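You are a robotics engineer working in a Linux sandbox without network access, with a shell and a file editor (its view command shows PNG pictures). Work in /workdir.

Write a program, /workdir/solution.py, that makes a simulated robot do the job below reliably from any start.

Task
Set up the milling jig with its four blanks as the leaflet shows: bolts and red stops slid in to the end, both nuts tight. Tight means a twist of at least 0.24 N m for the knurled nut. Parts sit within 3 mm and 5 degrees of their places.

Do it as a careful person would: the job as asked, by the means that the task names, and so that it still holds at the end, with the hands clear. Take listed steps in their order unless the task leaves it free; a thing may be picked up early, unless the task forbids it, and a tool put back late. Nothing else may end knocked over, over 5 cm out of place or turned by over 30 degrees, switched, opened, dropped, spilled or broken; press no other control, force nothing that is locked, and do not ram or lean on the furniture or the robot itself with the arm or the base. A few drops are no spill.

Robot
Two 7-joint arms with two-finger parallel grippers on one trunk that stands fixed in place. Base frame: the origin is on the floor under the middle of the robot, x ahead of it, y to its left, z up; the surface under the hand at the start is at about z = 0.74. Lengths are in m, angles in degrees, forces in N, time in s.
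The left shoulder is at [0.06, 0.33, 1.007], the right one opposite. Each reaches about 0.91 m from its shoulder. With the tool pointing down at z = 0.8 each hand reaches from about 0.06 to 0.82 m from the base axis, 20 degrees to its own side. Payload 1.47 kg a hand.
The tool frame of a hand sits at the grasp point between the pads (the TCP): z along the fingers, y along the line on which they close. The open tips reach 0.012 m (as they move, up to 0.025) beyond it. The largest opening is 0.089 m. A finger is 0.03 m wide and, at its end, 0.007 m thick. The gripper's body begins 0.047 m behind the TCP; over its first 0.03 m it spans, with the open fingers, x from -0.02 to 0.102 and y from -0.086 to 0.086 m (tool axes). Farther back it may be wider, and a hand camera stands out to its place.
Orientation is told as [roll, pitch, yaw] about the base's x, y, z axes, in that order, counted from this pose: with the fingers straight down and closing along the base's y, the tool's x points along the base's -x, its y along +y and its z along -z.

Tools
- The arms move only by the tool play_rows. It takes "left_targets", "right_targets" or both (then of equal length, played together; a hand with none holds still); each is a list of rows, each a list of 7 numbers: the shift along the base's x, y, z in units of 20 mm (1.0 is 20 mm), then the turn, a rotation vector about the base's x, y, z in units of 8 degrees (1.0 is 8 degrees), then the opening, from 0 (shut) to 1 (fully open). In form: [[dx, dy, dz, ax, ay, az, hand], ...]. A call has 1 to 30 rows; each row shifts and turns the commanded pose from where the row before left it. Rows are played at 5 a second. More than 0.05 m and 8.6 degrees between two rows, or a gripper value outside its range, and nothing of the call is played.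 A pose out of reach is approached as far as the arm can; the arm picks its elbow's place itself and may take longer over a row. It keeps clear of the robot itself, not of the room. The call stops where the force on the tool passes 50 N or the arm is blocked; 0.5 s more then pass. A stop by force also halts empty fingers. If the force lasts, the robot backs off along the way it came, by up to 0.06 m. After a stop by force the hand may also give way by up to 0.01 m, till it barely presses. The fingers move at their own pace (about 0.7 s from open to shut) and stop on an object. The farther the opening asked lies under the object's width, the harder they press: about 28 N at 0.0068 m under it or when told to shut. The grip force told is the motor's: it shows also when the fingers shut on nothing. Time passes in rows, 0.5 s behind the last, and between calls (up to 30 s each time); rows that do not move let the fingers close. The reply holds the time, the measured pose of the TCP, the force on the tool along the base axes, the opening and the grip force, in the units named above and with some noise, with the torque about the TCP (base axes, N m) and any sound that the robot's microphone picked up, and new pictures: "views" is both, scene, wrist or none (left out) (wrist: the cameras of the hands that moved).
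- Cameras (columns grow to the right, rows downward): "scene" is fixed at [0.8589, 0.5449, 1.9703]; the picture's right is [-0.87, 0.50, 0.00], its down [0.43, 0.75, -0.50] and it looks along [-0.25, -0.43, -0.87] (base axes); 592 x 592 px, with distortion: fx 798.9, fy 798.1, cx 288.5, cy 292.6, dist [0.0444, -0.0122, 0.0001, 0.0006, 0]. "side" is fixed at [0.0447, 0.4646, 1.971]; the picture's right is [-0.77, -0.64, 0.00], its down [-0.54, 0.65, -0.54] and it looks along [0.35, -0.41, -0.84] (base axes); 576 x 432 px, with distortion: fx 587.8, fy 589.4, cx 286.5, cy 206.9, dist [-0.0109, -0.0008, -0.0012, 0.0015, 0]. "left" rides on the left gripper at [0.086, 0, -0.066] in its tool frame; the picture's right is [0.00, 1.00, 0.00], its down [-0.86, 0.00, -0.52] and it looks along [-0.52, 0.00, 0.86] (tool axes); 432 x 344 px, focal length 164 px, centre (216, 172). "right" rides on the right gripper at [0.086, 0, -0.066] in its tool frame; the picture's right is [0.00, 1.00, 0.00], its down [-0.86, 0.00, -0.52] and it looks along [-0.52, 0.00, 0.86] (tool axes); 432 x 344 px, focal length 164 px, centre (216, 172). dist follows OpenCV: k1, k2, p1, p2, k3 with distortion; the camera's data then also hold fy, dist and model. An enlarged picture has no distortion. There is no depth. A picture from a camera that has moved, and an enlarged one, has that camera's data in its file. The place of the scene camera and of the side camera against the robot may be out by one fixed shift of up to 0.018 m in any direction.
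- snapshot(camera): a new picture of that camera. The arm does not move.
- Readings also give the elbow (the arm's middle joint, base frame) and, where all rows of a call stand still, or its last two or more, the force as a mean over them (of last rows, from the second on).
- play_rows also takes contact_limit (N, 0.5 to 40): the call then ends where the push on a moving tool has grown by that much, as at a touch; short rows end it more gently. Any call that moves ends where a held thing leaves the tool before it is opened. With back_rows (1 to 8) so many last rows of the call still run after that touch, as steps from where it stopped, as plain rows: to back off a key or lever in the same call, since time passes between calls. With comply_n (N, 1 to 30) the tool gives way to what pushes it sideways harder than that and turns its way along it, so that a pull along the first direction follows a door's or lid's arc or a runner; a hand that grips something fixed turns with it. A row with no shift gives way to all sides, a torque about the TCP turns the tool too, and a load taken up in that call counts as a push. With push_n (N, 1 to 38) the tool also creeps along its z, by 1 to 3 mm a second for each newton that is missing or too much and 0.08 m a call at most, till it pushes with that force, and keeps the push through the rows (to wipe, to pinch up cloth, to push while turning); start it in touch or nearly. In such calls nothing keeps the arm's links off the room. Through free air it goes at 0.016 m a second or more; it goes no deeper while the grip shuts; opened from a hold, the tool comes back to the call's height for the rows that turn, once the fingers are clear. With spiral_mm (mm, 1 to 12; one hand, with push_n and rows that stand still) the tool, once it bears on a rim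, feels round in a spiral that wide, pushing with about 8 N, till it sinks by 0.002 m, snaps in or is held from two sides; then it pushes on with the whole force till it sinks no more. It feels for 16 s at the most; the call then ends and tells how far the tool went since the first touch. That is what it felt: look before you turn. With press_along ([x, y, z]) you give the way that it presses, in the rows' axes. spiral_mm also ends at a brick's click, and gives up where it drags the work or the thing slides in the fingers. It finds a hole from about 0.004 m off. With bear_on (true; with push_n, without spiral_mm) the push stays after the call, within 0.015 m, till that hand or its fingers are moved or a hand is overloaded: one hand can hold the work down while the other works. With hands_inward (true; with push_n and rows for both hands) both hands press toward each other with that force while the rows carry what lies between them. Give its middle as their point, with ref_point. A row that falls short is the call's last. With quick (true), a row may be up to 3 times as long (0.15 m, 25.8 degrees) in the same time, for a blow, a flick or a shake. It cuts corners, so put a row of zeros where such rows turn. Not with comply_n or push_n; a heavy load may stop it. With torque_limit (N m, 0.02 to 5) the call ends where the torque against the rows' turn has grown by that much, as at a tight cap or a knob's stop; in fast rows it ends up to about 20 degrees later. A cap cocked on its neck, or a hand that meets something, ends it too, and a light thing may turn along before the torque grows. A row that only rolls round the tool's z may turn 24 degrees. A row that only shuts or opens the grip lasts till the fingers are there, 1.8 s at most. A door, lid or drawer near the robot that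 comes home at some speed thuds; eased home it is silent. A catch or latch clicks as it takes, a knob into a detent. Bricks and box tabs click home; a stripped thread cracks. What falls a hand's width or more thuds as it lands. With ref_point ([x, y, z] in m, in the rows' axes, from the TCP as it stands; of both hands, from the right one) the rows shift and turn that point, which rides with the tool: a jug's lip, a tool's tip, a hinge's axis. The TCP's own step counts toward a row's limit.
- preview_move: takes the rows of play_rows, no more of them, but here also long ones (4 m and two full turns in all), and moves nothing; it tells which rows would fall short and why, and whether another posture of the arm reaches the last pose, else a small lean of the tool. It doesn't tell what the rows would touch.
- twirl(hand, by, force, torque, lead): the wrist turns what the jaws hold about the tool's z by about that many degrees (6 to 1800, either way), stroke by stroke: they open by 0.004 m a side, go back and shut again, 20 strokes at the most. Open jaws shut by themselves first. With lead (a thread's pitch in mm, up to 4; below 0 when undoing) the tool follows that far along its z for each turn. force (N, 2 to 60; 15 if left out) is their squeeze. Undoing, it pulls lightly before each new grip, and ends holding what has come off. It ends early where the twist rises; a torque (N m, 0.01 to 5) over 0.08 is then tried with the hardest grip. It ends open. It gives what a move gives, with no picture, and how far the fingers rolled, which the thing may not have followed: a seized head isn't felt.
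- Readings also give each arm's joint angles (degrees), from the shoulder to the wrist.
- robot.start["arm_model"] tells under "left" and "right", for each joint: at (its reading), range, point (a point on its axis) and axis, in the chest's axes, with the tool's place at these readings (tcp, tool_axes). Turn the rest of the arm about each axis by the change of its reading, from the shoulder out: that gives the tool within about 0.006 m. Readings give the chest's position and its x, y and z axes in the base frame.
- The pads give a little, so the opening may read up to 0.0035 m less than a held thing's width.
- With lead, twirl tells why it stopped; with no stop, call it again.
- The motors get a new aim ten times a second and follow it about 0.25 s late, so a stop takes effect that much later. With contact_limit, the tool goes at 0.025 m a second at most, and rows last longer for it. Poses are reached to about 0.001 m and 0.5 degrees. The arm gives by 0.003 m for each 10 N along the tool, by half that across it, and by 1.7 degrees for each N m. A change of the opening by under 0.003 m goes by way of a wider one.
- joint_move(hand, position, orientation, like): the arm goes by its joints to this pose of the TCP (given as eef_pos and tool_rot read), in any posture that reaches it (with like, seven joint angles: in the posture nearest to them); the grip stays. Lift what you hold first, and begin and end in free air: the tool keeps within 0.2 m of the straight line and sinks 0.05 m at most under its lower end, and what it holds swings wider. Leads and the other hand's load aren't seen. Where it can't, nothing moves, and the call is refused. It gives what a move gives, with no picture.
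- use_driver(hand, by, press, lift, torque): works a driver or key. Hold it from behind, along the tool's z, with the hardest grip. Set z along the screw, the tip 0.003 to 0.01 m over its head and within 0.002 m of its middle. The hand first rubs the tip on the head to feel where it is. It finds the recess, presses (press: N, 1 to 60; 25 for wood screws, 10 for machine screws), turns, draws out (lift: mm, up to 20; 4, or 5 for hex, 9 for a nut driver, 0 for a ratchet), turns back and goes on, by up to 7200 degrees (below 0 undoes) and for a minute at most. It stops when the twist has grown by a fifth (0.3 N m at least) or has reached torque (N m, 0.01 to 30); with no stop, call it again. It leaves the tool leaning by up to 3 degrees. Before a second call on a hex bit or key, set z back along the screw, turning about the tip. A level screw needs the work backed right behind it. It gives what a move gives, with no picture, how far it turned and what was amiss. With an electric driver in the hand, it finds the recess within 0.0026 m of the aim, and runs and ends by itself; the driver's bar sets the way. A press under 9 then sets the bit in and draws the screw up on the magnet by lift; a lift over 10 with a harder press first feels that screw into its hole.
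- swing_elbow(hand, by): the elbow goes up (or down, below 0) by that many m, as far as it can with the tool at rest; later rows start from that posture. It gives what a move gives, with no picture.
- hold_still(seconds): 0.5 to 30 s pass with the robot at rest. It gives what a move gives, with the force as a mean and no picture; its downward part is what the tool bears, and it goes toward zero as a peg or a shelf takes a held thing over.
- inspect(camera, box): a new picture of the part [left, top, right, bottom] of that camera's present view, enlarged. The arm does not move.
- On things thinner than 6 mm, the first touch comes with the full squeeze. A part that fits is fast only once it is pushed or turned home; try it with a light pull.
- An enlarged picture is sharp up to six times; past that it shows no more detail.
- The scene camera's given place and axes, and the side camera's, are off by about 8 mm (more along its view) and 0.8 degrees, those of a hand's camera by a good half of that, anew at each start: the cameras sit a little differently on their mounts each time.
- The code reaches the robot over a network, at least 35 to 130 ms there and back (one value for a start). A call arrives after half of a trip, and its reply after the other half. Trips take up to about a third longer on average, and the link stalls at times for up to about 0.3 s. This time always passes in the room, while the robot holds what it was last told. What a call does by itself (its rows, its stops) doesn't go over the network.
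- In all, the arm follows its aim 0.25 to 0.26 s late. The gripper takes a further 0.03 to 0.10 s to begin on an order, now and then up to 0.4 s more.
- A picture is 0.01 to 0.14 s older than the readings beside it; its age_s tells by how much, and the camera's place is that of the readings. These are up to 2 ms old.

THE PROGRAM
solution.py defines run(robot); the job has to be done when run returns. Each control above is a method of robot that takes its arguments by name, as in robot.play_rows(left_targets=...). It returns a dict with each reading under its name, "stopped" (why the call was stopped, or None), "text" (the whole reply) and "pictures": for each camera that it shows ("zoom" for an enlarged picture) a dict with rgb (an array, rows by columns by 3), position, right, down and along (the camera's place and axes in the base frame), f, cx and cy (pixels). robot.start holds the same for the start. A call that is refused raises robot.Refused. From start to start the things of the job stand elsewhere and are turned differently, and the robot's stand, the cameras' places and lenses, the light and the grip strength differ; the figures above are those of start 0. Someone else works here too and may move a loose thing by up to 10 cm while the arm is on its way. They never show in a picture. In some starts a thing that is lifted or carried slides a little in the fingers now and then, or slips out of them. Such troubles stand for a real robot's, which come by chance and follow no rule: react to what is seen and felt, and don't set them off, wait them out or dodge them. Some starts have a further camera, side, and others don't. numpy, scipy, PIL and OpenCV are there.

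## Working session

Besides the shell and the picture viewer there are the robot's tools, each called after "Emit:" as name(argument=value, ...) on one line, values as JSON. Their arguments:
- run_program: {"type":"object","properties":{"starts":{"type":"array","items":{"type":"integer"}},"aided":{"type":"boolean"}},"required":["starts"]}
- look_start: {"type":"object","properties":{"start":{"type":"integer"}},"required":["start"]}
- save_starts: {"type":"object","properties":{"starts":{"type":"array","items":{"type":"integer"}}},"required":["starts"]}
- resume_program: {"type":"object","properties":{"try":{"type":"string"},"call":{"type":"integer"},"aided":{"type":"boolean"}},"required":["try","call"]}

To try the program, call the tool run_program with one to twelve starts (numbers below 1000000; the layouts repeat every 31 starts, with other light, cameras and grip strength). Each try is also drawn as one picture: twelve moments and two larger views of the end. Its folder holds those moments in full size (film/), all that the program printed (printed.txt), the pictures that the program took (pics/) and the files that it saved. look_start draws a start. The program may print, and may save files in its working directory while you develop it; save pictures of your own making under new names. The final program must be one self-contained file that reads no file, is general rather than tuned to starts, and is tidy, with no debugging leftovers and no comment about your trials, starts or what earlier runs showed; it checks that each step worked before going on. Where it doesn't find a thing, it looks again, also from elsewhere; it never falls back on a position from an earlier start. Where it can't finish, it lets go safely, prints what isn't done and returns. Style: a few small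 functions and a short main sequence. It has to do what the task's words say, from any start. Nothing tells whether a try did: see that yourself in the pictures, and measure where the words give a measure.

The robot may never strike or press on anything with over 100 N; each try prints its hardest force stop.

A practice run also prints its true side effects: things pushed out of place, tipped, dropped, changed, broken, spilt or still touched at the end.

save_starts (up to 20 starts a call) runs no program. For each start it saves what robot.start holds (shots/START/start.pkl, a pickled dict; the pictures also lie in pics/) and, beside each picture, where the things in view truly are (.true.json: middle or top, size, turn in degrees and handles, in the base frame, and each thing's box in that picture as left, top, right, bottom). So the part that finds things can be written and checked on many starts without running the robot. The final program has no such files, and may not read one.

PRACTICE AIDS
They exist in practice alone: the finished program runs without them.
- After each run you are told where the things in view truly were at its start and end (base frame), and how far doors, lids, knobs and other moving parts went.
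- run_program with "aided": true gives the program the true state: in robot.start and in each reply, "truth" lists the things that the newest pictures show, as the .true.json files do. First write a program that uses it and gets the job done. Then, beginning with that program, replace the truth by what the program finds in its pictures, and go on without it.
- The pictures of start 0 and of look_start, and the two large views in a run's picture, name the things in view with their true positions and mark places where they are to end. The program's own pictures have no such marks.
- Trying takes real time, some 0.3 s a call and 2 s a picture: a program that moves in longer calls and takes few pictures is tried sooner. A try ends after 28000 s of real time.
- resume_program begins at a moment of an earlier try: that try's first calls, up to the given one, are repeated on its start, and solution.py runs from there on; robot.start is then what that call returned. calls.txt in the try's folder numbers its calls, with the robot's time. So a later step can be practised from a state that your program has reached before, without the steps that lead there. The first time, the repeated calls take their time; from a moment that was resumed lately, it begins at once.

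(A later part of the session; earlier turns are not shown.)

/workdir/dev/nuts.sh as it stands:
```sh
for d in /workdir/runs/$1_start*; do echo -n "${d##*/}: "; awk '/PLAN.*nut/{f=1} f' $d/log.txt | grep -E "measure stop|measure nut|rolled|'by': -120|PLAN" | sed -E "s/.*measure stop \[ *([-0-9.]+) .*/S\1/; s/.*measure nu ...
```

Emit:
run_program(starts=[27,58,89,54,85,52,53,55,57,59,60,61])

```text
start 27: the program ran to its end; ended at 1199 s after 478 calls; force stops 0; side effects: none; picture: runs/039_start27/film.png
truly, at the start (base frame, m): bronze liner middle [0.447, 0.035, 0.757], turned 144.0 degrees; flanged blank middle [0.706, 0.089, 0.771], turned 115.0 degrees; bronze liner middle [0.673, 0.429, 0.757], turned -46.0 degrees; flanged blank middle [0.747, 0.211, 0.771], turned -112.0 degrees; bronze liner middle [0.609, 0.241, 0.757], turned -139.0 degrees; flanged blank middle [0.563, 0.525, 0.771], turned -19.0 degrees; bronze liner middle [0.527, 0.322, 0.757], turned -72.0 degrees; flanged blank middle [0.801, 0.347, 0.771], turned -21.0 degrees; slot bolt middle [0.801, -0.157, 0.79], turned -92.0 degrees; slot stop middle [0.714, -0.053, 0.76], turned 136.0 degrees; bridge clamp middle [0.698, -0.399, 0.747], turned 105.0 degrees; thick washer middle [0.908, -0.268, 0.744], turned 87.0 degrees; slot bolt middle [0.739, -0.232, 0.79], turned -66.0 degrees; slot stop middle [0.625, -0.209, 0.76], turned -80.0 degrees; bridge clamp middle [0.425, -0.424, 0.747], turned -79.0 degrees; thick washer middle [0.56, -0.272, 0.744], turned 79.0 degrees
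truly, at the end (base frame, m): bronze liner middle [0.64, -0.135, 0.777], turned 142.0 degrees; flanged blank middle [0.641, -0.045, 0.791], turned 95.0 degrees; bronze liner middle [0.64, 0.045, 0.777], turned -86.0 degrees; flanged blank middle [0.641, 0.045, 0.791], turned -132.0 degrees; bronze liner middle [0.64, 0.135, 0.777], turned -149.0 degrees; flanged blank middle [0.641, -0.135, 0.791], turned -88.0 degrees; bronze liner middle [0.641, -0.045, 0.777], turned -112.0 degrees; flanged blank middle [0.641, 0.135, 0.791], turned -41.0 degrees; slot bolt middle [0.639, -0.09, 0.811], turned -94.0 degrees; slot stop middle [0.602, -0.09, 0.78], turned -91.0 degrees; bridge clamp middle [0.639, 0.091, 0.829], turned 90.0 degrees; thick washer middle [0.639, -0.091, 0.84], turned 108.0 degrees; slot bolt middle [0.639, 0.09, 0.811], turned -94.0 degrees; slot stop middle [0.602, 0.09, 0.78], turned -90.0 degrees; bridge clamp middle [0.639, -0.09, 0.829], turned -90.0 degrees; thick washer middle [0.639, 0.091, 0.84], turned 108.0 degrees
The jig is set up.

start 58: the program ran to its end; ended at 2171 s after 776 calls; force stops 0; side effects: none; picture: runs/039_start58/film.png
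truly, at the start (base frame, m): bronze liner middle [0.447, 0.035, 0.757], turned 144.0 degrees; flanged blank middle [0.706, 0.089, 0.771], turned 115.0 degrees; bronze liner middle [0.673, 0.429, 0.757], turned -46.0 degrees; flanged blank middle [0.747, 0.211, 0.771], turned -112.0 degrees; bronze liner middle [0.609, 0.241, 0.757], turned -139.0 degrees; flanged blank middle [0.563, 0.525, 0.771], turned -19.0 degrees; bronze liner middle [0.527, 0.322, 0.757], turned -72.0 degrees; flanged blank middle [0.801, 0.347, 0.771], turned -21.0 degrees; slot bolt middle [0.801, -0.157, 0.79], turned -92.0 degrees; slot stop middle [0.714, -0.053, 0.76], turned 136.0 degrees; bridge clamp middle [0.698, -0.399, 0.747], turned 105.0 degrees; thick washer middle [0.908, -0.268, 0.744], turned 87.0 degrees; slot bolt middle [0.739, -0.232, 0.79], turned -66.0 degrees; slot stop middle [0.625, -0.209, 0.76], turned -80.0 degrees; bridge clamp middle [0.425, -0.424, 0.747], turned -79.0 degrees; thick washer middle [0.56, -0.272, 0.744], turned 79.0 degrees
truly, at the end (base frame, m): bronze liner middle [0.64, -0.134, 0.777], turned 144.0 degrees; flanged blank middle [0.64, -0.044, 0.791], turned 115.0 degrees; bronze liner middle [0.641, 0.134, 0.777], turned -75.0 degrees; flanged blank middle [0.64, 0.046, 0.791], turned -132.0 degrees; flanged blank middle [0.641, -0.134, 0.791], turned -89.0 degrees; bronze liner middle [0.64, -0.044, 0.777], turned -112.0 degrees; flanged blank middle [0.641, 0.134, 0.791], turned -41.0 degrees; slot bolt middle [0.64, -0.09, 0.811], turned -92.0 degrees; slot stop middle [0.603, -0.09, 0.78], turned -91.0 degrees; bridge clamp middle [0.638, 0.091, 0.829], turned 90.0 degrees; thick washer middle [0.639, -0.09, 0.84], turned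 108.0 degrees; slot bolt middle [0.638, 0.091, 0.811], turned -92.0 degrees; slot stop middle [0.601, 0.09, 0.78], turned -90.0 degrees; bridge clamp middle [0.639, -0.09, 0.829], turned -90.0 degrees; thick washer middle [0.638, 0.091, 0.84], turned 107.0 degrees; setting pin middle [0.6, 0.0, 0.785], turned -71.0 degrees
Trouble: a stop doesn't stay at the end of its slot
The jig is set up.

start 89: the program ran to its end; ended at 1194 s after 495 calls; force stops 0; side effects: none; picture: runs/039_start89/film.png
truly, at the start (base frame, m): bronze liner middle [0.447, 0.035, 0.757], turned 144.0 degrees; flanged blank middle [0.706, 0.089, 0.771], turned 115.0 degrees; bronze liner middle [0.673, 0.429, 0.757], turned -46.0 degrees; flanged blank middle [0.747, 0.211, 0.771], turned -112.0 degrees; bronze liner middle [0.609, 0.241, 0.757], turned -139.0 degrees; flanged blank middle [0.563, 0.525, 0.771], turned -19.0 degrees; bronze liner middle [0.527, 0.322, 0.757], turned -72.0 degrees; flanged blank middle [0.801, 0.347, 0.771], turned -21.0 degrees; slot bolt middle [0.801, -0.157, 0.79], turned -92.0 degrees; slot stop middle [0.714, -0.053, 0.76], turned 136.0 degrees; bridge clamp middle [0.698, -0.399, 0.747], turned 105.0 degrees; thick washer middle [0.908, -0.268, 0.744], turned 87.0 degrees; slot bolt middle [0.739, -0.232, 0.79], turned -66.0 degrees; slot stop middle [0.625, -0.209, 0.76], turned -80.0 degrees; bridge clamp middle [0.425, -0.424, 0.747], turned -79.0 degrees; thick washer middle [0.56, -0.272, 0.744], turned 79.0 degrees
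truly, at the end (base frame, m): bronze liner middle [0.64, -0.135, 0.777], turned 144.0 degrees; flanged blank middle [0.641, -0.044, 0.791], turned 115.0 degrees; bronze liner middle [0.64, -0.044, 0.777], turned -96.0 degrees; flanged blank middle [0.639, 0.046, 0.791], turned -132.0 degrees; bronze liner middle [0.64, 0.135, 0.777], turned -148.0 degrees; flanged blank middle [0.641, -0.135, 0.791], turned -89.0 degrees; bronze liner middle [0.639, 0.046, 0.777], turned -102.0 degrees; flanged blank middle [0.641, 0.135, 0.791], turned -51.0 degrees; slot bolt middle [0.639, -0.09, 0.811], turned -94.0 degrees; slot stop middle [0.603, -0.09, 0.78], turned -91.0 degrees; bridge clamp middle [0.64, 0.091, 0.829], turned 90.0 degrees; thick washer middle [0.639, -0.09, 0.84], turned 108.0 degrees; slot bolt middle [0.64, 0.09, 0.811], turned -94.0 degrees; slot stop middle [0.603, 0.09, 0.78], turned -90.0 degrees; bridge clamp middle [0.639, -0.09, 0.829], turned -90.0 degrees; thick washer middle [0.64, 0.091, 0.84], turned 108.0 degrees
Trouble: a blank slipped out of the left hand
The jig is set up.

start 54: the program ran to its end; ended at 1481 s after 668 calls; force stops 0; side effects: none; picture: runs/039_start54/film.png
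truly, at the start (base frame, m): bronze liner middle [0.496, -0.015, 0.757], turned 131.0 degrees; flanged blank middle [0.713, -0.02, 0.771], turned -9.0 degrees; bronze liner middle [0.537, 0.289, 0.757], turned -87.0 degrees; flanged blank middle [0.626, 0.073, 0.771], turned -139.0 degrees; bronze liner middle [0.791, 0.081, 0.757], turned 141.0 degrees; flanged blank middle [0.717, -0.153, 0.771], turned -146.0 degrees; bronze liner middle [0.441, 0.065, 0.757], turned -8.0 degrees; flanged blank middle [0.689, 0.257, 0.771], turned -21.0 degrees; slot bolt middle [0.664, -0.417, 0.79], turned -90.0 degrees; slot stop middle [0.719, -0.294, 0.76], turned -129.0 degrees; bridge clamp middle [0.454, -0.152, 0.747], turned -105.0 degrees; thick washer middle [0.891, -0.444, 0.744], turned 72.0 degrees; slot bolt middle [0.729, -0.446, 0.79], turned -74.0 degrees; slot stop middle [0.754, -0.503, 0.76], turned 145.0 degrees; bridge clamp middle [0.398, -0.427, 0.747], turned 115.0 degrees; thick washer middle [0.764, -0.579, 0.744], turned 167.0 degrees
truly, at the end (base frame, m): bronze liner middle [0.641, -0.195, 0.777], turned 141.0 degrees; flanged blank middle [0.641, -0.195, 0.791], turned -49.0 degrees; bronze liner middle [0.64, -0.105, 0.777], turned -116.0 degrees; flanged blank middle [0.641, -0.105, 0.791], turned -160.0 degrees; bronze liner middle [0.64, -0.015, 0.777], turned 134.0 degrees; flanged blank middle [0.64, -0.284, 0.791], turned -127.0 degrees; bronze liner middle [0.64, -0.284, 0.777], turned -10.0 degrees; flanged blank middle [0.64, -0.016, 0.791], turned -48.0 degrees; slot bolt middle [0.64, -0.06, 0.811], turned -94.0 degrees; slot stop middle [0.603, -0.24, 0.78], turned -91.0 degrees; bridge clamp middle [0.639, -0.06, 0.829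], turned -90.0 degrees; thick washer middle [0.64, -0.24, 0.84], turned 81.0 degrees; slot bolt middle [0.64, -0.24, 0.811], turned -92.0 degrees; slot stop middle [0.603, -0.06, 0.78], turned -91.0 degrees; bridge clamp middle [0.639, -0.24, 0.829], turned 90.0 degrees; thick washer middle [0.639, -0.06, 0.84], turned -139.0 degrees
Trouble: a bolt slipped out of the right hand
Trouble: the right hand no longer holds a stop as it took it
Trouble: a blank slipped out of the left hand
The jig is set up.

start 85: the program ran to its end; ended at 1954 s after 868 calls; force stops 0; side effects: none; picture: runs/039_start85/film.png
truly, at the start (base frame, m): bronze liner middle [0.496, -0.015, 0.757], turned 131.0 degrees; flanged blank middle [0.713, -0.02, 0.771], turned -9.0 degrees; bronze liner middle [0.537, 0.289, 0.757], turned -87.0 degrees; flanged blank middle [0.626, 0.073, 0.771], turned -139.0 degrees; bronze liner middle [0.791, 0.081, 0.757], turned 141.0 degrees; flanged blank middle [0.717, -0.153, 0.771], turned -146.0 degrees; bronze liner middle [0.441, 0.065, 0.757], turned -8.0 degrees; flanged blank middle [0.689, 0.257, 0.771], turned -21.0 degrees; slot bolt middle [0.664, -0.417, 0.79], turned -90.0 degrees; slot stop middle [0.719, -0.294, 0.76], turned -129.0 degrees; bridge clamp middle [0.454, -0.152, 0.747], turned -105.0 degrees; thick washer middle [0.891, -0.444, 0.744], turned 72.0 degrees; slot bolt middle [0.729, -0.446, 0.79], turned -74.0 degrees; slot stop middle [0.754, -0.503, 0.76], turned 145.0 degrees; bridge clamp middle [0.398, -0.427, 0.747], turned 115.0 degrees; thick washer middle [0.764, -0.579, 0.744], turned 167.0 degrees
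truly, at the end (base frame, m): bronze liner middle [0.64, -0.285, 0.777], turned 134.0 degrees; flanged blank middle [0.641, -0.195, 0.791], turned -49.0 degrees; bronze liner middle [0.64, -0.105, 0.777], turned -117.0 degrees; flanged blank middle [0.641, -0.105, 0.791], turned -159.0 degrees; bronze liner middle [0.641, -0.016, 0.777], turned 138.0 degrees; flanged blank middle [0.64, -0.285, 0.791], turned -129.0 degrees; bronze liner middle [0.641, -0.195, 0.777], turned -12.0 degrees; flanged blank middle [0.641, -0.016, 0.791], turned -57.0 degrees; slot bolt middle [0.64, -0.06, 0.811], turned -94.0 degrees; slot stop middle [0.603, -0.24, 0.78], turned -91.0 degrees; bridge clamp middle [0.64, -0.06, 0.829], turned -90.0 degrees; thick washer middle [0.639, -0.24, 0.84], turned 82.0 degrees; slot bolt middle [0.64, -0.24, 0.811], turned -93.0 degrees; slot stop middle [0.603, -0.06, 0.78], turned -90.0 degrees; bridge clamp middle [0.64, -0.24, 0.829], turned 90.0 degrees; thick washer middle [0.639, -0.06, 0.84], turned -154.0 degrees
Trouble: a stop slipped out of the right hand
Trouble: a stop slipped out of the right hand
Trouble: the right hand could only push a stop
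Trouble: the right hand could only push a stop
Trouble: the right hand could only push a stop
Trouble: the right hand could only push a stop
Trouble: the right hand could only push a stop
Trouble: the right hand could only push a stop
Trouble: a stop slipped out of the right hand
Trouble: the right hand no longer finds a liner where it was
Trouble: a blank slipped out of the left hand
Trouble: a nut slipped out of the right hand
The jig is set up.

start 52: the program ran to its end; ended at 1314 s after 533 calls; force stops 0; side effects: none; picture: runs/039_start52/film.png
truly, at the start (base frame, m): bronze liner middle [0.424, -0.02, 0.757], turned 83.0 degrees; flanged blank middle [0.731, 0.308, 0.771], turned -94.0 degrees; bronze liner middle [0.606, 0.263, 0.757], turned -88.0 degrees; flanged blank middle [0.417, 0.075, 0.771], turned 10.0 degrees; bronze liner middle [0.51, 0.277, 0.757], turned -82.0 degrees; flanged blank middle [0.344, 0.19, 0.771], turned -66.0 degrees; bronze liner middle [0.478, 0.39, 0.757], turned 16.0 degrees; flanged blank middle [0.695, 0.06, 0.771], turned -111.0 degrees; slot bolt middle [0.688, -0.326, 0.79], turned -78.0 degrees; slot stop middle [0.706, -0.225, 0.76], turned 127.0 degrees; bridge clamp middle [0.815, -0.359, 0.747], turned -32.0 degrees; thick washer middle [0.445, -0.48, 0.744], turned 90.0 degrees; slot bolt middle [0.669, -0.43, 0.79], turned -61.0 degrees; slot stop middle [0.503, -0.421, 0.76], turned -78.0 degrees; bridge clamp middle [0.433, -0.246, 0.747], turned 130.0 degrees; thick washer middle [0.55, -0.561, 0.744], turned 176.0 degrees
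truly, at the end (base frame, m): bronze liner middle [0.59, -0.234, 0.777], turned 83.0 degrees; flanged blank middle [0.591, -0.054, 0.791], turned -123.0 degrees; bronze liner middle [0.59, -0.145, 0.777], turned -127.0 degrees; flanged blank middle [0.591, -0.234, 0.791], turned 0.0 degrees; bronze liner middle [0.591, -0.054, 0.777], turned -111.0 degrees; flanged blank middle [0.591, -0.145, 0.791], turned -96.0 degrees; bronze liner middle [0.59, 0.036, 0.777], turned -15.0 degrees; flanged blank middle [0.59, 0.035, 0.791], turned -121.0 degrees; slot bolt middle [0.589, -0.01, 0.811], turned -94.0 degrees; slot stop middle [0.552, -0.01, 0.78], turned -91.0 degrees; bridge clamp middle [0.59, -0.19, 0.829], turned -90.0 degrees; thick washer middle [0.589, -0.01, 0.84], turned 141.0 degrees; slot bolt middle [0.59, -0.19, 0.811], turned -94.0 degrees; slot stop middle [0.553, -0.19, 0.78], turned -91.0 degrees; bridge clamp middle [0.589, -0.01, 0.829], turned 90.0 degrees; thick washer middle [0.59, -0.19, 0.84], turned -150.0 degrees
Trouble: the left hand no longer finds a liner where it was
Trouble: the way to a blank is not as planned
The jig is set up.

start 53: the program ran to its end; ended at 1209 s after 500 calls; force stops 0; side effects: none; picture: runs/039_start53/film.png
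truly, at the start (base frame, m): bronze liner middle [0.437, 0.43, 0.757], turned 172.0 degrees; flanged blank middle [0.605, -0.005, 0.771], turned -102.0 degrees; bronze liner middle [0.521, 0.451, 0.757], turned -26.0 degrees; flanged blank middle [0.607, 0.194, 0.771], turned -84.0 degrees; bronze liner middle [0.401, 0.2, 0.757], turned -151.0 degrees; flanged blank middle [0.523, 0.305, 0.771], turned 119.0 degrees; bronze liner middle [0.561, 0.533, 0.757], turned 41.0 degrees; flanged blank middle [0.667, 0.376, 0.771], turned -56.0 degrees; slot bolt middle [0.551, -0.148, 0.79], turned -94.0 degrees; slot stop middle [0.657, -0.07, 0.76], turned -82.0 degrees; bridge clamp middle [0.7, -0.293, 0.747], turned 94.0 degrees; thick washer middle [0.45, -0.494, 0.744], turned 138.0 degrees; slot bolt middle [0.521, -0.273, 0.79], turned -117.0 degrees; slot stop middle [0.509, -0.202, 0.76], turned -66.0 degrees; bridge clamp middle [0.357, -0.095, 0.747], turned 76.0 degrees; thick washer middle [0.425, -0.033, 0.744], turned -169.0 degrees
truly, at the end (base frame, m): bronze liner middle [0.54, 0.005, 0.777], turned 122.0 degrees; flanged blank middle [0.54, -0.086, 0.791], turned -111.0 degrees; bronze liner middle [0.541, 0.095, 0.777], turned -76.0 degrees; flanged blank middle [0.541, 0.186, 0.791], turned -94.0 degrees; bronze liner middle [0.54, -0.085, 0.777], turned -171.0 degrees; flanged blank middle [0.541, 0.095, 0.791], turned 88.0 degrees; bronze liner middle [0.54, 0.185, 0.777], turned 64.0 degrees; flanged blank middle [0.541, 0.005, 0.791], turned -96.0 degrees; slot bolt middle [0.54, -0.04, 0.811], turned -94.0 degrees; slot stop middle [0.503, 0.141, 0.78], turned -90.0 degrees; bridge clamp middle [0.539, -0.039, 0.829], turned 89.0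 degrees; thick washer middle [0.539, 0.14, 0.84], turned -154.0 degrees; slot bolt middle [0.54, 0.14, 0.811], turned -94.0 degrees; slot stop middle [0.503, -0.04, 0.78], turned -91.0 degrees; bridge clamp middle [0.539, 0.14, 0.829], turned 90.0 degrees; thick washer middle [0.539, -0.039, 0.84], turned -179.0 degrees
The jig is set up.

start 55: the program ran to its end; ended at 1342 s after 548 calls; force stops 0; side effects: none; picture: runs/039_start55/film.png
truly, at the start (base frame, m): bronze liner middle [0.558, 0.402, 0.757], turned 149.0 degrees; flanged blank middle [0.68, 0.19, 0.771], turned 148.0 degrees; bronze liner middle [0.374, 0.476, 0.757], turned 42.0 degrees; flanged blank middle [0.661, 0.027, 0.771], turned -23.0 degrees; bronze liner middle [0.806, 0.265, 0.757], turned 20.0 degrees; flanged blank middle [0.444, 0.394, 0.771], turned -8.0 degrees; bronze liner middle [0.681, 0.279, 0.757], turned 66.0 degrees; flanged blank middle [0.454, 0.215, 0.771], turned -167.0 degrees; slot bolt middle [0.669, -0.193, 0.79], turned -80.0 degrees; slot stop middle [0.57, -0.225, 0.76], turned -69.0 degrees; bridge clamp middle [0.762, -0.299, 0.747], turned 59.0 degrees; thick washer middle [0.582, -0.446, 0.744], turned 146.0 degrees; slot bolt middle [0.69, -0.327, 0.79], turned -57.0 degrees; slot stop middle [0.674, -0.24, 0.76], turned -93.0 degrees; bridge clamp middle [0.466, -0.173, 0.747], turned -89.0 degrees; thick washer middle [0.695, -0.07, 0.744], turned 46.0 degrees
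truly, at the end (base frame, m): bronze liner middle [0.59, -0.134, 0.777], turned 106.0 degrees; flanged blank middle [0.591, 0.135, 0.791], turned 137.0 degrees; bronze liner middle [0.59, -0.044, 0.777], turned -29.0 degrees; flanged blank middle [0.591, -0.044, 0.791], turned -33.0 degrees; bronze liner middle [0.59, 0.135, 0.777], turned -1.0 degrees; flanged blank middle [0.59, 0.044, 0.791], turned -48.0 degrees; bronze liner middle [0.59, 0.045, 0.777], turned 35.0 degrees; flanged blank middle [0.591, -0.134, 0.791], turned 173.0 degrees; slot bolt middle [0.59, 0.09, 0.811], turned -93.0 degrees; slot stop middle [0.552, -0.09, 0.78], turned -91.0 degrees; bridge clamp middle [0.589, -0.089, 0.829], turned 89.0 degrees; thick washer middle [0.589, 0.09, 0.84], turned -165.0 degrees; slot bolt middle [0.589, -0.09, 0.811], turned -94.0 degrees; slot stop middle [0.553, 0.09, 0.78], turned -91.0 degrees; bridge clamp middle [0.589, 0.09, 0.829], turned -90.0 degrees; thick washer middle [0.588, -0.09, 0.84], turned 41.0 degrees
The jig is set up.

start 57: the program ran to its end; ended at 1275 s after 541 calls; force stops 0; side effects: none; picture: runs/039_start57/film.png
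truly, at the start (base frame, m): bronze liner middle [0.593, 0.301, 0.757], turned 8.0 degrees; flanged blank middle [0.726, -0.006, 0.771], turned 3.0 degrees; bronze liner middle [0.398, 0.125, 0.757], turned -21.0 degrees; flanged blank middle [0.416, 0.409, 0.771], turned 74.0 degrees; bronze liner middle [0.703, 0.443, 0.757], turned 3.0 degrees; flanged blank middle [0.701, 0.343, 0.771], turned 5.0 degrees; bronze liner middle [0.453, 0.328, 0.757], turned 13.0 degrees; flanged blank middle [0.71, 0.183, 0.771], turned 100.0 degrees; slot bolt middle [0.72, -0.183, 0.79], turned -88.0 degrees; slot stop middle [0.775, -0.12, 0.76], turned 80.0 degrees; bridge clamp middle [0.503, -0.172, 0.747], turned -173.0 degrees; thick washer middle [0.661, -0.457, 0.744], turned -28.0 degrees; slot bolt middle [0.605, -0.322, 0.79], turned -90.0 degrees; slot stop middle [0.508, -0.26, 0.76], turned -30.0 degrees; bridge clamp middle [0.763, -0.367, 0.747], turned -35.0 degrees; thick washer middle [0.685, -0.238, 0.744], turned 137.0 degrees
truly, at the end (base frame, m): bronze liner middle [0.64, 0.135, 0.777], turned 0.0 degrees; flanged blank middle [0.64, -0.134, 0.791], turned 22.0 degrees; bronze liner middle [0.64, -0.134, 0.777], turned -31.0 degrees; flanged blank middle [0.641, -0.044, 0.791], turned 24.0 degrees; bronze liner middle [0.641, -0.044, 0.777], turned -47.0 degrees; flanged blank middle [0.641, 0.045, 0.791], turned -25.0 degrees; bronze liner middle [0.64, 0.045, 0.777], turned -13.0 degrees; flanged blank middle [0.641, 0.135, 0.791], turned 90.0 degrees; slot bolt middle [0.64, 0.09, 0.811], turned -94.0 degrees; slot stop middle [0.603, -0.09, 0.78], turned -90.0 degrees; bridge clamp middle [0.64, 0.09, 0.829], turned -90.0 degrees; thick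 washer middle [0.639, -0.09, 0.84], turned -4.0 degrees; slot bolt middle [0.64, -0.09, 0.811], turned -94.0 degrees; slot stop middle [0.603, 0.09, 0.78], turned -90.0 degrees; bridge clamp middle [0.64, -0.09, 0.829], turned -90.0 degrees; thick washer middle [0.64, 0.09, 0.84], turned 166.0 degrees
Trouble: a bolt slipped out of the right hand
Trouble: a liner slipped out of the left hand
The jig is set up.

start 59: the program ran to its end; ended at 1109 s after 467 calls; force stops 0; side effects: none; picture: runs/039_start59/film.png
truly, at the start (base frame, m): bronze liner middle [0.411, 0.131, 0.757], turned 39.0 degrees; flanged blank middle [0.696, -0.017, 0.771], turned -108.0 degrees; bronze liner middle [0.574, 0.398, 0.757], turned -177.0 degrees; flanged blank middle [0.411, 0.288, 0.771], turned -13.0 degrees; bronze liner middle [0.696, 0.384, 0.757], turned 113.0 degrees; flanged blank middle [0.582, 0.205, 0.771], turned 14.0 degrees; bronze liner middle [0.492, 0.34, 0.757], turned 55.0 degrees; flanged blank middle [0.69, 0.086, 0.771], turned 88.0 degrees; slot bolt middle [0.732, -0.219, 0.79], turned -69.0 degrees; slot stop middle [0.498, -0.237, 0.76], turned -59.0 degrees; bridge clamp middle [0.683, -0.136, 0.747], turned 1.0 degrees; thick washer middle [0.632, -0.281, 0.744], turned 169.0 degrees; slot bolt middle [0.671, -0.219, 0.79], turned -76.0 degrees; slot stop middle [0.468, -0.29, 0.76], turned -78.0 degrees; bridge clamp middle [0.813, -0.265, 0.747], turned 114.0 degrees; thick washer middle [0.585, -0.433, 0.744], turned 113.0 degrees
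truly, at the end (base frame, m): bronze liner middle [0.59, -0.135, 0.777], turned 29.0 degrees; flanged blank middle [0.591, -0.136, 0.791], turned -128.0 degrees; bronze liner middle [0.591, -0.045, 0.777], turned 134.0 degrees; flanged blank middle [0.591, -0.046, 0.791], turned -43.0 degrees; bronze liner middle [0.59, 0.135, 0.777], turned 84.0 degrees; flanged blank middle [0.591, 0.045, 0.791], turned 4.0 degrees; bronze liner middle [0.591, 0.045, 0.777], turned 24.0 degrees; flanged blank middle [0.59, 0.135, 0.791], turned 57.0 degrees; slot bolt middle [0.59, 0.09, 0.811], turned -94.0 degrees; slot stop middle [0.553, 0.09, 0.78], turned -90.0 degrees; bridge clamp middle [0.59, 0.09, 0.829], turned 90.0 degrees; thick washer middle [0.589, -0.089, 0.84], turned -172.0 degrees; slot bolt middle [0.59, -0.09, 0.811], turned -94.0 degrees; slot stop middle [0.553, -0.09, 0.78], turned -90.0 degrees; bridge clamp middle [0.59, -0.089, 0.829], turned 90.0 degrees; thick washer middle [0.59, 0.09, 0.84], turned 161.0 degrees
Trouble: the left hand no longer finds a blank where it was
The jig is set up.

start 60: the program ran to its end; ended at 1362 s after 584 calls; force stops 0; side effects: none; picture: runs/039_start60/film.png
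truly, at the start (base frame, m): bronze liner middle [0.566, 0.073, 0.757], turned -8.0 degrees; flanged blank middle [0.417, 0.09, 0.771], turned -24.0 degrees; bronze liner middle [0.533, 0.277, 0.757], turned 47.0 degrees; flanged blank middle [0.587, 0.17, 0.771], turned 170.0 degrees; bronze liner middle [0.652, 0.381, 0.757], turned -174.0 degrees; flanged blank middle [0.821, 0.139, 0.771], turned 162.0 degrees; bronze liner middle [0.724, 0.219, 0.757], turned -104.0 degrees; flanged blank middle [0.745, 0.303, 0.771], turned 46.0 degrees; slot bolt middle [0.724, -0.371, 0.79], turned -82.0 degrees; slot stop middle [0.712, -0.199, 0.76], turned 61.0 degrees; bridge clamp middle [0.481, -0.238, 0.747], turned 156.0 degrees; thick washer middle [0.766, -0.157, 0.744], turned -10.0 degrees; slot bolt middle [0.75, -0.429, 0.79], turned -73.0 degrees; slot stop middle [0.607, -0.356, 0.76], turned -63.0 degrees; bridge clamp middle [0.481, -0.354, 0.747], turned 135.0 degrees; thick washer middle [0.805, -0.462, 0.744], turned -7.0 degrees
truly, at the end (base frame, m): bronze liner middle [0.64, -0.284, 0.777], turned -28.0 degrees; flanged blank middle [0.641, -0.284, 0.791], turned -47.0 degrees; bronze liner middle [0.641, -0.105, 0.777], turned 17.0 degrees; flanged blank middle [0.641, -0.105, 0.791], turned 139.0 degrees; bronze liner middle [0.64, -0.015, 0.777], turned 146.0 degrees; flanged blank middle [0.64, -0.016, 0.791], turned 142.0 degrees; bronze liner middle [0.64, -0.195, 0.777], turned -114.0 degrees; flanged blank middle [0.64, -0.196, 0.791], turned 13.0 degrees; slot bolt middle [0.64, -0.06, 0.811], turned -94.0 degrees; slot stop middle [0.603, -0.06, 0.78], turned -91.0 degrees; bridge clamp middle [0.64, -0.24, 0.829], turned 90.0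 degrees; thick washer middle [0.64, -0.059, 0.84], turned -5.0 degrees; slot bolt middle [0.64, -0.24, 0.811], turned -94.0 degrees; slot stop middle [0.603, -0.24, 0.78], turned -91.0 degrees; bridge clamp middle [0.64, -0.059, 0.829], turned 90.0 degrees; thick washer middle [0.64, -0.24, 0.84], turned 14.0 degrees
Trouble: the right hand no longer holds a stop as it took it
Trouble: a liner slipped out of the right hand
Trouble: a blank slipped out of the right hand
Trouble: the right hand no longer finds a blank where it was
The jig is set up.

start 61: the program ran to its end; ended at 1239 s after 518 calls; force stops 0; side effects: none; picture: runs/039_start61/film.png
truly, at the start (base frame, m): bronze liner middle [0.438, -0.094, 0.757], turned 90.0 degrees; flanged blank middle [0.594, 0.266, 0.771], turned 113.0 degrees; bronze liner middle [0.435, -0.01, 0.757], turned -163.0 degrees; flanged blank middle [0.352, 0.379, 0.771], turned -116.0 degrees; bronze liner middle [0.79, 0.375, 0.757], turned -180.0 degrees; flanged blank middle [0.656, 0.071, 0.771], turned -155.0 degrees; bronze liner middle [0.462, 0.552, 0.757], turned 28.0 degrees; flanged blank middle [0.488, 0.214, 0.771], turned 75.0 degrees; slot bolt middle [0.633, -0.271, 0.79], turned -58.0 degrees; slot stop middle [0.592, -0.218, 0.76], turned -84.0 degrees; bridge clamp middle [0.671, -0.048, 0.747], turned 127.0 degrees; thick washer middle [0.437, -0.257, 0.744], turned 176.0 degrees; slot bolt middle [0.703, -0.325, 0.79], turned -91.0 degrees; slot stop middle [0.542, -0.393, 0.76], turned 138.0 degrees; bridge clamp middle [0.46, -0.364, 0.747], turned 11.0 degrees; thick washer middle [0.599, -0.327, 0.744], turned -180.0 degrees
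truly, at the end (base frame, m): bronze liner middle [0.59, -0.135, 0.777], turned 99.0 degrees; flanged blank middle [0.591, -0.045, 0.791], turned 82.0 degrees; bronze liner middle [0.591, -0.045, 0.777], turned -163.0 degrees; flanged blank middle [0.591, -0.135, 0.791], turned -176.0 degrees; bronze liner middle [0.591, 0.135, 0.777], turned 140.0 degrees; flanged blank middle [0.591, 0.135, 0.791], turned -175.0 degrees; bronze liner middle [0.591, 0.044, 0.777], turned 46.0 degrees; flanged blank middle [0.591, 0.044, 0.791], turned 55.0 degrees; slot bolt middle [0.59, -0.09, 0.811], turned -94.0 degrees; slot stop middle [0.553, -0.09, 0.78], turned -91.0 degrees; bridge clamp middle [0.59, -0.089, 0.829], turned 90.0 degrees; thick washer middle [0.59, -0.089, 0.84], turned -175.0 degrees; slot bolt middle [0.59, 0.09, 0.811], turned -94.0 degrees; slot stop middle [0.553, 0.09, 0.78], turned -91.0 degrees; bridge clamp middle [0.59, 0.091, 0.829], turned 88.0 degrees; thick washer middle [0.59, 0.09, 0.84], turned -143.0 degrees
Trouble: the left hand no longer finds a liner where it was
The jig is set up.
```

```bash
cd /workdir && cp solution.py dev/good_039.py && rm -rf dev/src_039 && cp -r src dev/src_039; bash dev/nuts.sh 039 | cut -c1-520; awk '/PLAN.*nut/{f=1} f' runs/039_start58/log.txt | grep -E "twirl|pushed|measure stop|PLAN|bolt end|jig |hold nut|lowered" | sed -E 's/^ *([0-9]+) +[0-9]+ +[0-9]+ +/\1 /; s/ j \[[^]]*\]//; s/\{.hand.: //; s/.force.: 15, //; s/, .lead.: -?1.5\}//' | cut -c1-175 | head -64
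```

```text
039_start27: | r850 r850 r148 r1 S-0.6 n-6.6 n-0.5 | r850 r850 r128 r2 S-0.9 S-0.9 n-1.1 
039_start52: | r850 r850 r106 r1 S-0.6 n1.71 n-0.4 || r850 r850 r127 r11 S-0.8 S-0.8 n-0.4 
039_start53: | r850 r850 r112 r17 S-0.6 n-6. n-0.0 | r850 r850 r188 r39 S-0.4 n-6. n-0.2 
039_start54: | r850 r850 r112 r1 S-0.3 n-6.0 n-0.2 || r850 r850 r89 r2 S0.21 n-6. n-0.1 
039_start55: | r850 r850 r107 r11 S-0.2 n-6. n-0.0 || r850 r850 r112 r22 S-1.0 n-6. n-0.9 
039_start57: | r850 r850 r110 r21 S-0.6 n-6. n0.17 | r850 r850 r106 r11 S-0.6 n6. n-0.0 
039_start58: | r850 r850 r134 r0 S-2.2 S-2.6 S-2.1 UNDO r110 r1 S-1.7 S-2.5 S-1.9 UNDO r180 r0 S-2.1 S-2.4 S-1.9 UNDO r110 r2 S-1.9 S-2.5 S-2.0 UNDO r27 r1 S-2.0 S-2.6 S-2.2 r1 r1 r1 r1 S-2.0 S-2.7 S-1.8 UNDO r110 r1 S-2.7 S-2.3 S-2.0 UNDO r180 r0 S-2.8 S-2.4 S-1.8 UNDO r180 r1 S-1.9 S-2.5 S-1.8 n-1.9 | r850 r850 r141 r1 S-0.2 n-3. n-0.0 
039_start59: | r850 r850 r142 r1 S-0.3 S-0.1 n0.32 | r850 r850 r112 r1 S-0.7 S-0.1 n0.05 
039_start60: | r850 r850 r112 r1 S-0.2 n1.29 n-0.1 | r850 r850 r140 r1 S-0.2 n1.95 n-0.1 
039_start61: | r850 r850 r142 r120 r11 S-0.1 S-0.0 n0.45 || r850 r850 r127 r63 S0.01 n1.77 n0.36 
039_start85: || r850 r850 r106 r2 S-0.7 n-6. n-0.2 || r850 r850 r89 r1 S0.11 n-6. n0.00 
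039_start89: | r850 r850 r86 r2 S-1.0 S-0.8 n-0.1 | r850 r850 r141 r1 S-0.9 n-6. n0.14 
655 PLAN nut    left  room  7.0 from [ 0.412 -0.211] yaw  120 lean  0 w 36 shift 0 psi 177 -> [0.64 0.09] yaw  160 psi 182 
681 hold nut [-0.1127  0.0138 -0.    ] [-0. -0. -0.] [0.6449 0.6128 0.5537 0.2362]
681 jig [-0.3494  0.2062 -0.0781] -0.05214 0.7665
681 bolt end [ 2.2978 -0.7167  0.    ] 0.401
686 lowered to [ 1.1976 -0.0743  0.7789]
714 . twirl 'left', 'by': 400, 'torque': 0.335 [641.2  90.4 883.1] [120.1   0.1  -0.7] F [-0.1  0.4  0.8] M [ 0.   -0.01 -0.03] o 0.0533 
778 . twirl 'left', 'by': 850.0, 'torque': 0.265 [638.5  91.  873.1] [29.5 -0.6 -0.3] F [0.  0.1 0.8] M [-0.03  0.    0.02] o 0.0538 
836 . twirl 'left', 'by': 850.0, 'torque': 0.265 [637.2  90.  872.5] [30.1 -0.   0.3] F [ 0.3 -0.4  0.5] M [ 0.06  0.03 -0.04] o 0.0537 
861 pushed [ 9.0184 -1.1265  0.2996]
886 . twirl 'left', 'by': 600, 'torque': 0.335 [637.9  90.6 875.6] [61.1 -0.3 -0.1] F [-0.3 -0.5 -1. ] M [-0.02 -0.03 -0.01] o 0.0533 TIGHT
903 . twirl 'left', 'by': 120, 'torque': 0.325 [639.9  89.9 875.8] [159.1  -0.2   0.2] F [ 0.5 -0.6 -0.4] M [ 0.01 -0.03  0.01] o 0.0534 TIGHT
924 pushed [ 7.8184  0.2735 -0.2004]
926 measure stop [-2.2876 -0.121   0.    ] 0.0341 0.6714
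933 measure stop [-2.6599 -0.2145  0.    ] 1.05 0.6175
937 measure stop [-2.1037 -0.2729  0.    ] -0.7466 0.6279
953 . twirl 'left', 'by': -120, 'torque': 0.67 [637.3  93.3 875.1] [-80.4  -0.    0.1] F [-0.1 -0.1 -0.3] M [ 0.02 -0.01 -0.01] o 0.0526 
977 pushed [ 8.3184 -0.1265  0.0996]
1001 . twirl 'left', 'by': 600, 'torque': 0.335 [638.2  90.8 875.9] [85.  -0.   0.1] F [-0.1  0.5 -0.8] M [ 0.01 -0.01  0.02] o 0.0523 TIGHT
1018 . twirl 'left', 'by': 120, 'torque': 0.325 [639.8  89.8 875.8] [143.6   0.1   0.1] F [ 0.4 -0.6  0. ] M [-0.01 -0.01 -0.03] o 0.0546 TIGHT
1040 pushed [ 8.0184 -0.4265 -0.3004]
1042 measure stop [-1.7909 -0.3168  0.    ] -1.22 0.6905
1048 measure stop [-2.5313 -0.0141  0.    ] 0.522 0.5883
1053 measure stop [-1.9763 -0.9597  0.    ] -4.073 0.6249
1069 . twirl 'left', 'by': -120, 'torque': 0.67 [638.   91.7 875.6] [-79.7  -0.2  -0.2] F [0.3 0.7 0.3] M [-0.01 -0.04  0.  ] o 0.0545 
1093 pushed [ 8.1184 -0.4265  0.9996]
1129 . twirl 'left', 'by': 600, 'torque': 0.335 [639.1  90.4 873.6] [159.8   0.1   0.2] F [0.4 0.  0.8] M [0.   0.02 0.03] o 0.0524 TIGHT
1144 . twirl 'left', 'by': 120, 'torque': 0.325 [639.6  90.3 873.8] [160.4   0.    0.1] F [ 0.2 -0.3  0.9] M [ 0.01 -0.04 -0.02] o 0.0536 TIGHT
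1164 pushed [ 8.0184 -1.3265  1.0996]
1166 measure stop [-2.1685 -0.4448  0.    ] -1.295 0.6886
1173 measure stop [-2.4973  0.0476  0.    ] 0.6983 0.619
1177 measure stop [-1.96  -0.825  0.   ] -3.983 0.629
1193 . twirl 'left', 'by': -120, 'torque': 0.67 [637.8  91.  875.8] [-79.8   0.1  -0.1] F [0.4 0.6 0.2] M [-0.02  0.    0.01] o 0.0534 
1218 pushed [ 8.1184 -1.0265  0.2996]
1244 . twirl 'left', 'by': 600, 'torque': 0.335 [638.   91.  875.2] [91.5  0.2  0. ] F [0.4 0.3 0.3] M [ 0.    0.   -0.01] o 0.0527 TIGHT
1259 . twirl 'left', 'by': 120, 'torque': 0.325 [639.7  90.1 873.7] [156.   -0.1   0.2] F [ 0.  -0.6  0.9] M [ 0.02 -0.02  0.03] o 0.0534 TIGHT
1280 pushed [8.2184 0.4735 0.6996]
1282 measure stop [-1.9373 -1.4368  0.    ] -2.767 0.6222
1289 measure stop [-2.5958 -0.4163  0.    ] 1.351 0.6158
1293 measure stop [-2.0135 -0.1651  0.    ] -0.2476 0.6285
1310 . twirl 'left', 'by': -120, 'torque': 0.67 [637.8  91.9 875.6] [-80.2  -0.   -0.2] F [-0.3  0.3  0.1] M [0.01 0.01 0.01] o 0.0532 
1334 pushed [ 8.0184 -0.5265 -0.4004]
1358 . twirl 'left', 'by': 600, 'torque': 0.335 [639.6  90.5 875.8] [-178.2   -0.1   -0.4] F [ 0.4  0.8 -0.1] M [ 0.    0.02 -0.01] o 0.0525 TIGHT
1373 . twirl 'left', 'by': 120, 'torque': 0.325 [639.8  89.5 876.6] [147.8   0.3  -0.1] F [-0.8  0.1 -0.2] M [-0.01  0.    0.02] o 0.0545 TIGHT
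1394 pushed [ 8.3184 -0.3265 -0.0004]
1396 measure stop [-2.0104 -1.1916  0.    ] -2.118 0.6396
1403 measure stop [-2.6035 -0.2092  0.    ] 1.381 0.6207
1407 measure stop [-2.2488 -1.124   0.    ] -3.166 0.6364
1427 . twirl 'left', 'by': 850.0, 'torque': 0.265 [639.8  89.5 873.6] [147.5  -0.1   0.1] F [ 0.4 -0.9  0.4] M [-0.03  0.01  0.01] o 0.0543 TIGHT
1441 . twirl 'left', 'by': 850.0, 'torque': 0.265 [639.1  90.2 873.4] [151.9  -0.1   0.2] F [ 0.   0.  -0.1] M [0.01 0.   0.01] o 0.054 TIGHT
1462 pushed [ 8.3184  0.1735 -0.3004]
1484 . twirl 'left', 'by': 600, 'torque': 0.335 [639.2  90.  876.9] [147.6   0.2   0. ] F [-0.3  0.  -0.2] M [-0.03 -0.02  0.04] o 0.0545 TIGHT
1498 . twirl 'left', 'by': 120, 'torque': 0.325 [639.2  90.  876.5] [145.2   0.2   0.1] F [ 0.6  0.1 -0.8] M [-0.03  0.01 -0.02] o 0.0546 TIGHT
1520 pushed [7.9184 0.2735 1.6996]
1521 measure stop [-2.0037 -0.267   0.    ] 1.174 0.6501
1528 measure stop [-2.7902 -0.3223  0.    ] 1.352 0.6183
1532 measure stop [-1.8922 -0.3805  0.    ] -0.5902 0.6216
1548 . twirl 'left', 'by': -120, 'torque': 0.67 [638.3  90.4 875.9] [-79.9  -0.   -0.1] F [-0.2 -0.3  0. ] M [-0.02 -0.01 -0.01] o 0.0544 
1572 pushed [ 8.7184 -0.5265 -0.4004]
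1597 . twirl 'left', 'by': 600, 'torque': 0.335 [638.2  90.6 875.1] [87.1  0.1  0.1] F [ 0.1 -0.7  0.4] M [0.01 0.01 0.02] o 0.0525 TIGHT
1614 . twirl 'left', 'by': 120, 'torque': 0.325 [639.8  89.6 876.1] [146.2  -0.1   0.2] F [-0.2 -0.5 -0.2] M [0.02 0.01 0.01] o 0.0541 TIGHT
1636 pushed [8.2184 0.4735 0.1996]
1637 measure stop [-2.7516 -0.745   0.    ] -1.922 0.5687
1644 measure stop [-2.3799 -0.0538  0.    ] 1.357 0.6019
1648 measure stop [-2.0149 -1.1307  0.    ] -3.51 0.6243
```

```bash
cd /workdir && python dev/brief.py 039_start85 | grep -v "missing \[\]" | grep -v recognise | cut -c1-190 | sed -n 4,48p
```

```text
 118 bolt   r r7.0 L0 w10 s0 |m -0.2,0.1 0d q0.77 |h -0.0,-0.0,-0.0 -0,0,-0 q0.68/0.62/0.50 j0.8 q0.79 apr -0.1,0.0,-0.8 sli 0.2,-0.2,-0.7 |m -0.1,-0.3 -8d q0.59
 154 stop   r r7.0 L12 w16 s0 ASIDE |m -0.1,0.4 -1d q0.52
 168    !! . play_rows {'right_targets': 24} [ 736.6 -492.2  935.9] [144.3  12.6   0.1] F [0.3 0.7 2.7] M [ 0.03  0.07 -0.01] o 0.0002 j [ -4  39 -13  71   3  59  22] stopped in row 7 (right
 168    !! TROUBLE a stop slipped out of the right hand
 183    !! found stop [ 0.7687 -0.5157] 98
 190 stop   r r7.0 L30 w16 s5 ASIDE |m -0.1,0.1 0d q0.59
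 209    !! . play_rows {'right_targets': 28} [ 750.3 -520.2  918.1] [150.4  30.4  -0.1] F [ 0.7 -1.7 -0.1] M [0.11 0.05 0.06] o 0 j [ -3  33 -13  92  -3  26  20] stopped in row 9 (right hand
 209    !! TROUBLE a stop slipped out of the right hand
 227    !! found stop [ 0.8514 -0.4781] 98
 255    !! TROUBLE the right hand could only push a stop
 272    !! found stop [ 0.8512 -0.4785] 98
 304    !! TROUBLE the right hand could only push a stop
 321    !! found stop [ 0.8512 -0.4785] 98
 353    !! TROUBLE the right hand could only push a stop
 370    !! found stop [ 0.8515 -0.4779] 98
 399    !! TROUBLE the right hand could only push a stop
 417    !! found stop [ 0.8515 -0.478 ] 98
 448    !! TROUBLE the right hand could only push a stop
 466    !! found stop [ 0.818  -0.5031] 98
 495    !! TROUBLE the right hand could only push a stop
 513    !! found stop [ 0.7626 -0.4794] 98
 520 stop   r r7.0 L8 w40 s6 ASIDE |m 0.1,-0.1 0d q0.63 |h -1.1,0.4,1.7 0,0,-0 q0.56/0.59/0.52 set 0.5,0.2,-1.6
 556    !! found stop [ 0.478  -0.3326] 98
 564 stop   r r7.0 L0 w16 s4 ASIDE |m 0.1,-0.4 0d q0.67 |h 0.8,-0.3,0.0 0,-0,0 q0.67/0.64/0.57 set 0.5,-0.2,0.0
 596    !! found stop [ 0.4217 -0.253 ] 98
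 605 stop   r r7.0 L60 w16 s7 ASIDE |m -0.4,0.7 0d q0.59
 620    !! . play_rows {'right_targets': 20} [ 424.9 -292.9  916.7] [-63.9  39.2   0.3] F [ 0.5 -1.1  0.8] M [-0.04  0.    0.  ] o 0.0001 j [   2    2  -15  126   31   80 -142] stopped in ro
 620    !! TROUBLE a stop slipped out of the right hand
 637    !! found stop [ 0.3482 -0.2674] 98
 645 stop   r r7.0 L60 w16 s7 ASIDE |m 0.0,0.1 0d q0.60 |h -0.5,-0.1,-0.0 -0,-0,-0 q0.61/0.58/0.48 set -0.6,1.5,0.5
 679    !! found stop [ 0.43   -0.2685] 0
 679 stop   r r7.0 L0 w11 s0 |m -0.5,0.4 -1d q0.69 |h 0.0,0.2,0.0 -0,-0,0 q0.49/0.45/0.40 j0.6 q0.84 apr -0.0,0.4,-0.2 sli 0.8,0.8,-0.4 |m 0.1,-0.7 -3d q0.62
 716 stop   r r4.1 L0 w11 s10 ASIDE |m 0.6,0.2 -0d q0.69 |h -0.5,0.3,-0.0 -0,0,-0 q0.59/0.58/0.47 set 0.5,0.7,0.0
 754    !! found stop [ 0.3913 -0.0696] 0
 754 stop   r r7.0 L0 w11 s0 |m 0.6,0.1 0d q0.70 |h 1.2,-0.1,2.7 0,3,-0 q0.34/0.36/0.39 j0.8 q0.84 apr -0.3,0.1,-1.1 sli 2.4,-0.3,-0.9 |m 0.6,-0.6 -1d q0.68
 787 pin    r r7.0 L0 w16 s0 |m -0.4,0.9 0d q0.77 |h -0.1,0.1,0.0 -0,-0,-0 q0.70/0.64/0.58 j0.5 q0.88 low -0.2,-0.4,-0.6 |m -0.2,-0.5 0d q0.74
 815 liner  r r7.0 L0 w44 s0 |m 0.1,-0.1 0d q0.86 |h 0.2,-0.1,0.0 -0,-0,0 q0.82/0.77/0.70 j0.4 q0.80 low 0.1,-0.5,-0.1 |m 0.3,-0.5 0d q0.88
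 839 liner  r r7.0 L0 w44 s0 |m 9.0,11.1 0d q0.02
 844    !! TROUBLE the right hand no longer finds a liner where it was
 856    !! found liner [0.4927 0.0527] 0
 856 liner  r r7.0 L0 w44 s0 |m -0.2,-0.0 0d q0.83 |h 0.6,-0.6,-0.0 0,-0,0 q0.84/0.79/0.72 j0.8 q0.80 low 0.4,-0.5,-0.8 |m 0.7,-0.4 0d q0.86
 883 liner  l r7.0 L0 w44 s0 ASIDE |m -0.5,0.0 0d q0.85 |h 0.0,0.1,-0.0 -0,-0,-0 q0.83/0.77/0.70 set -0.4,-1.1,-0.1
 924    !! found liner [0.4298 0.0485] 0
 924 liner  r r7.0 L0 w44 s0 |m -0.4,-0.2 0d q0.84 |h 0.8,-0.2,0.0 0,0,-0 q0.81/0.76/0.70 j0.6 q0.81 low -0.1,-0.5,-0.7 |m 0.0,-0.3 0d q0.87
 958 liner  l r7.0 L24 w44 s0 ASIDE |m -0.5,0.6 0d q0.77 |h -0.2,0.1,-0.0 -0,0,0 q0.82/0.77/0.70 set 0.5,0.7,-0.1
```

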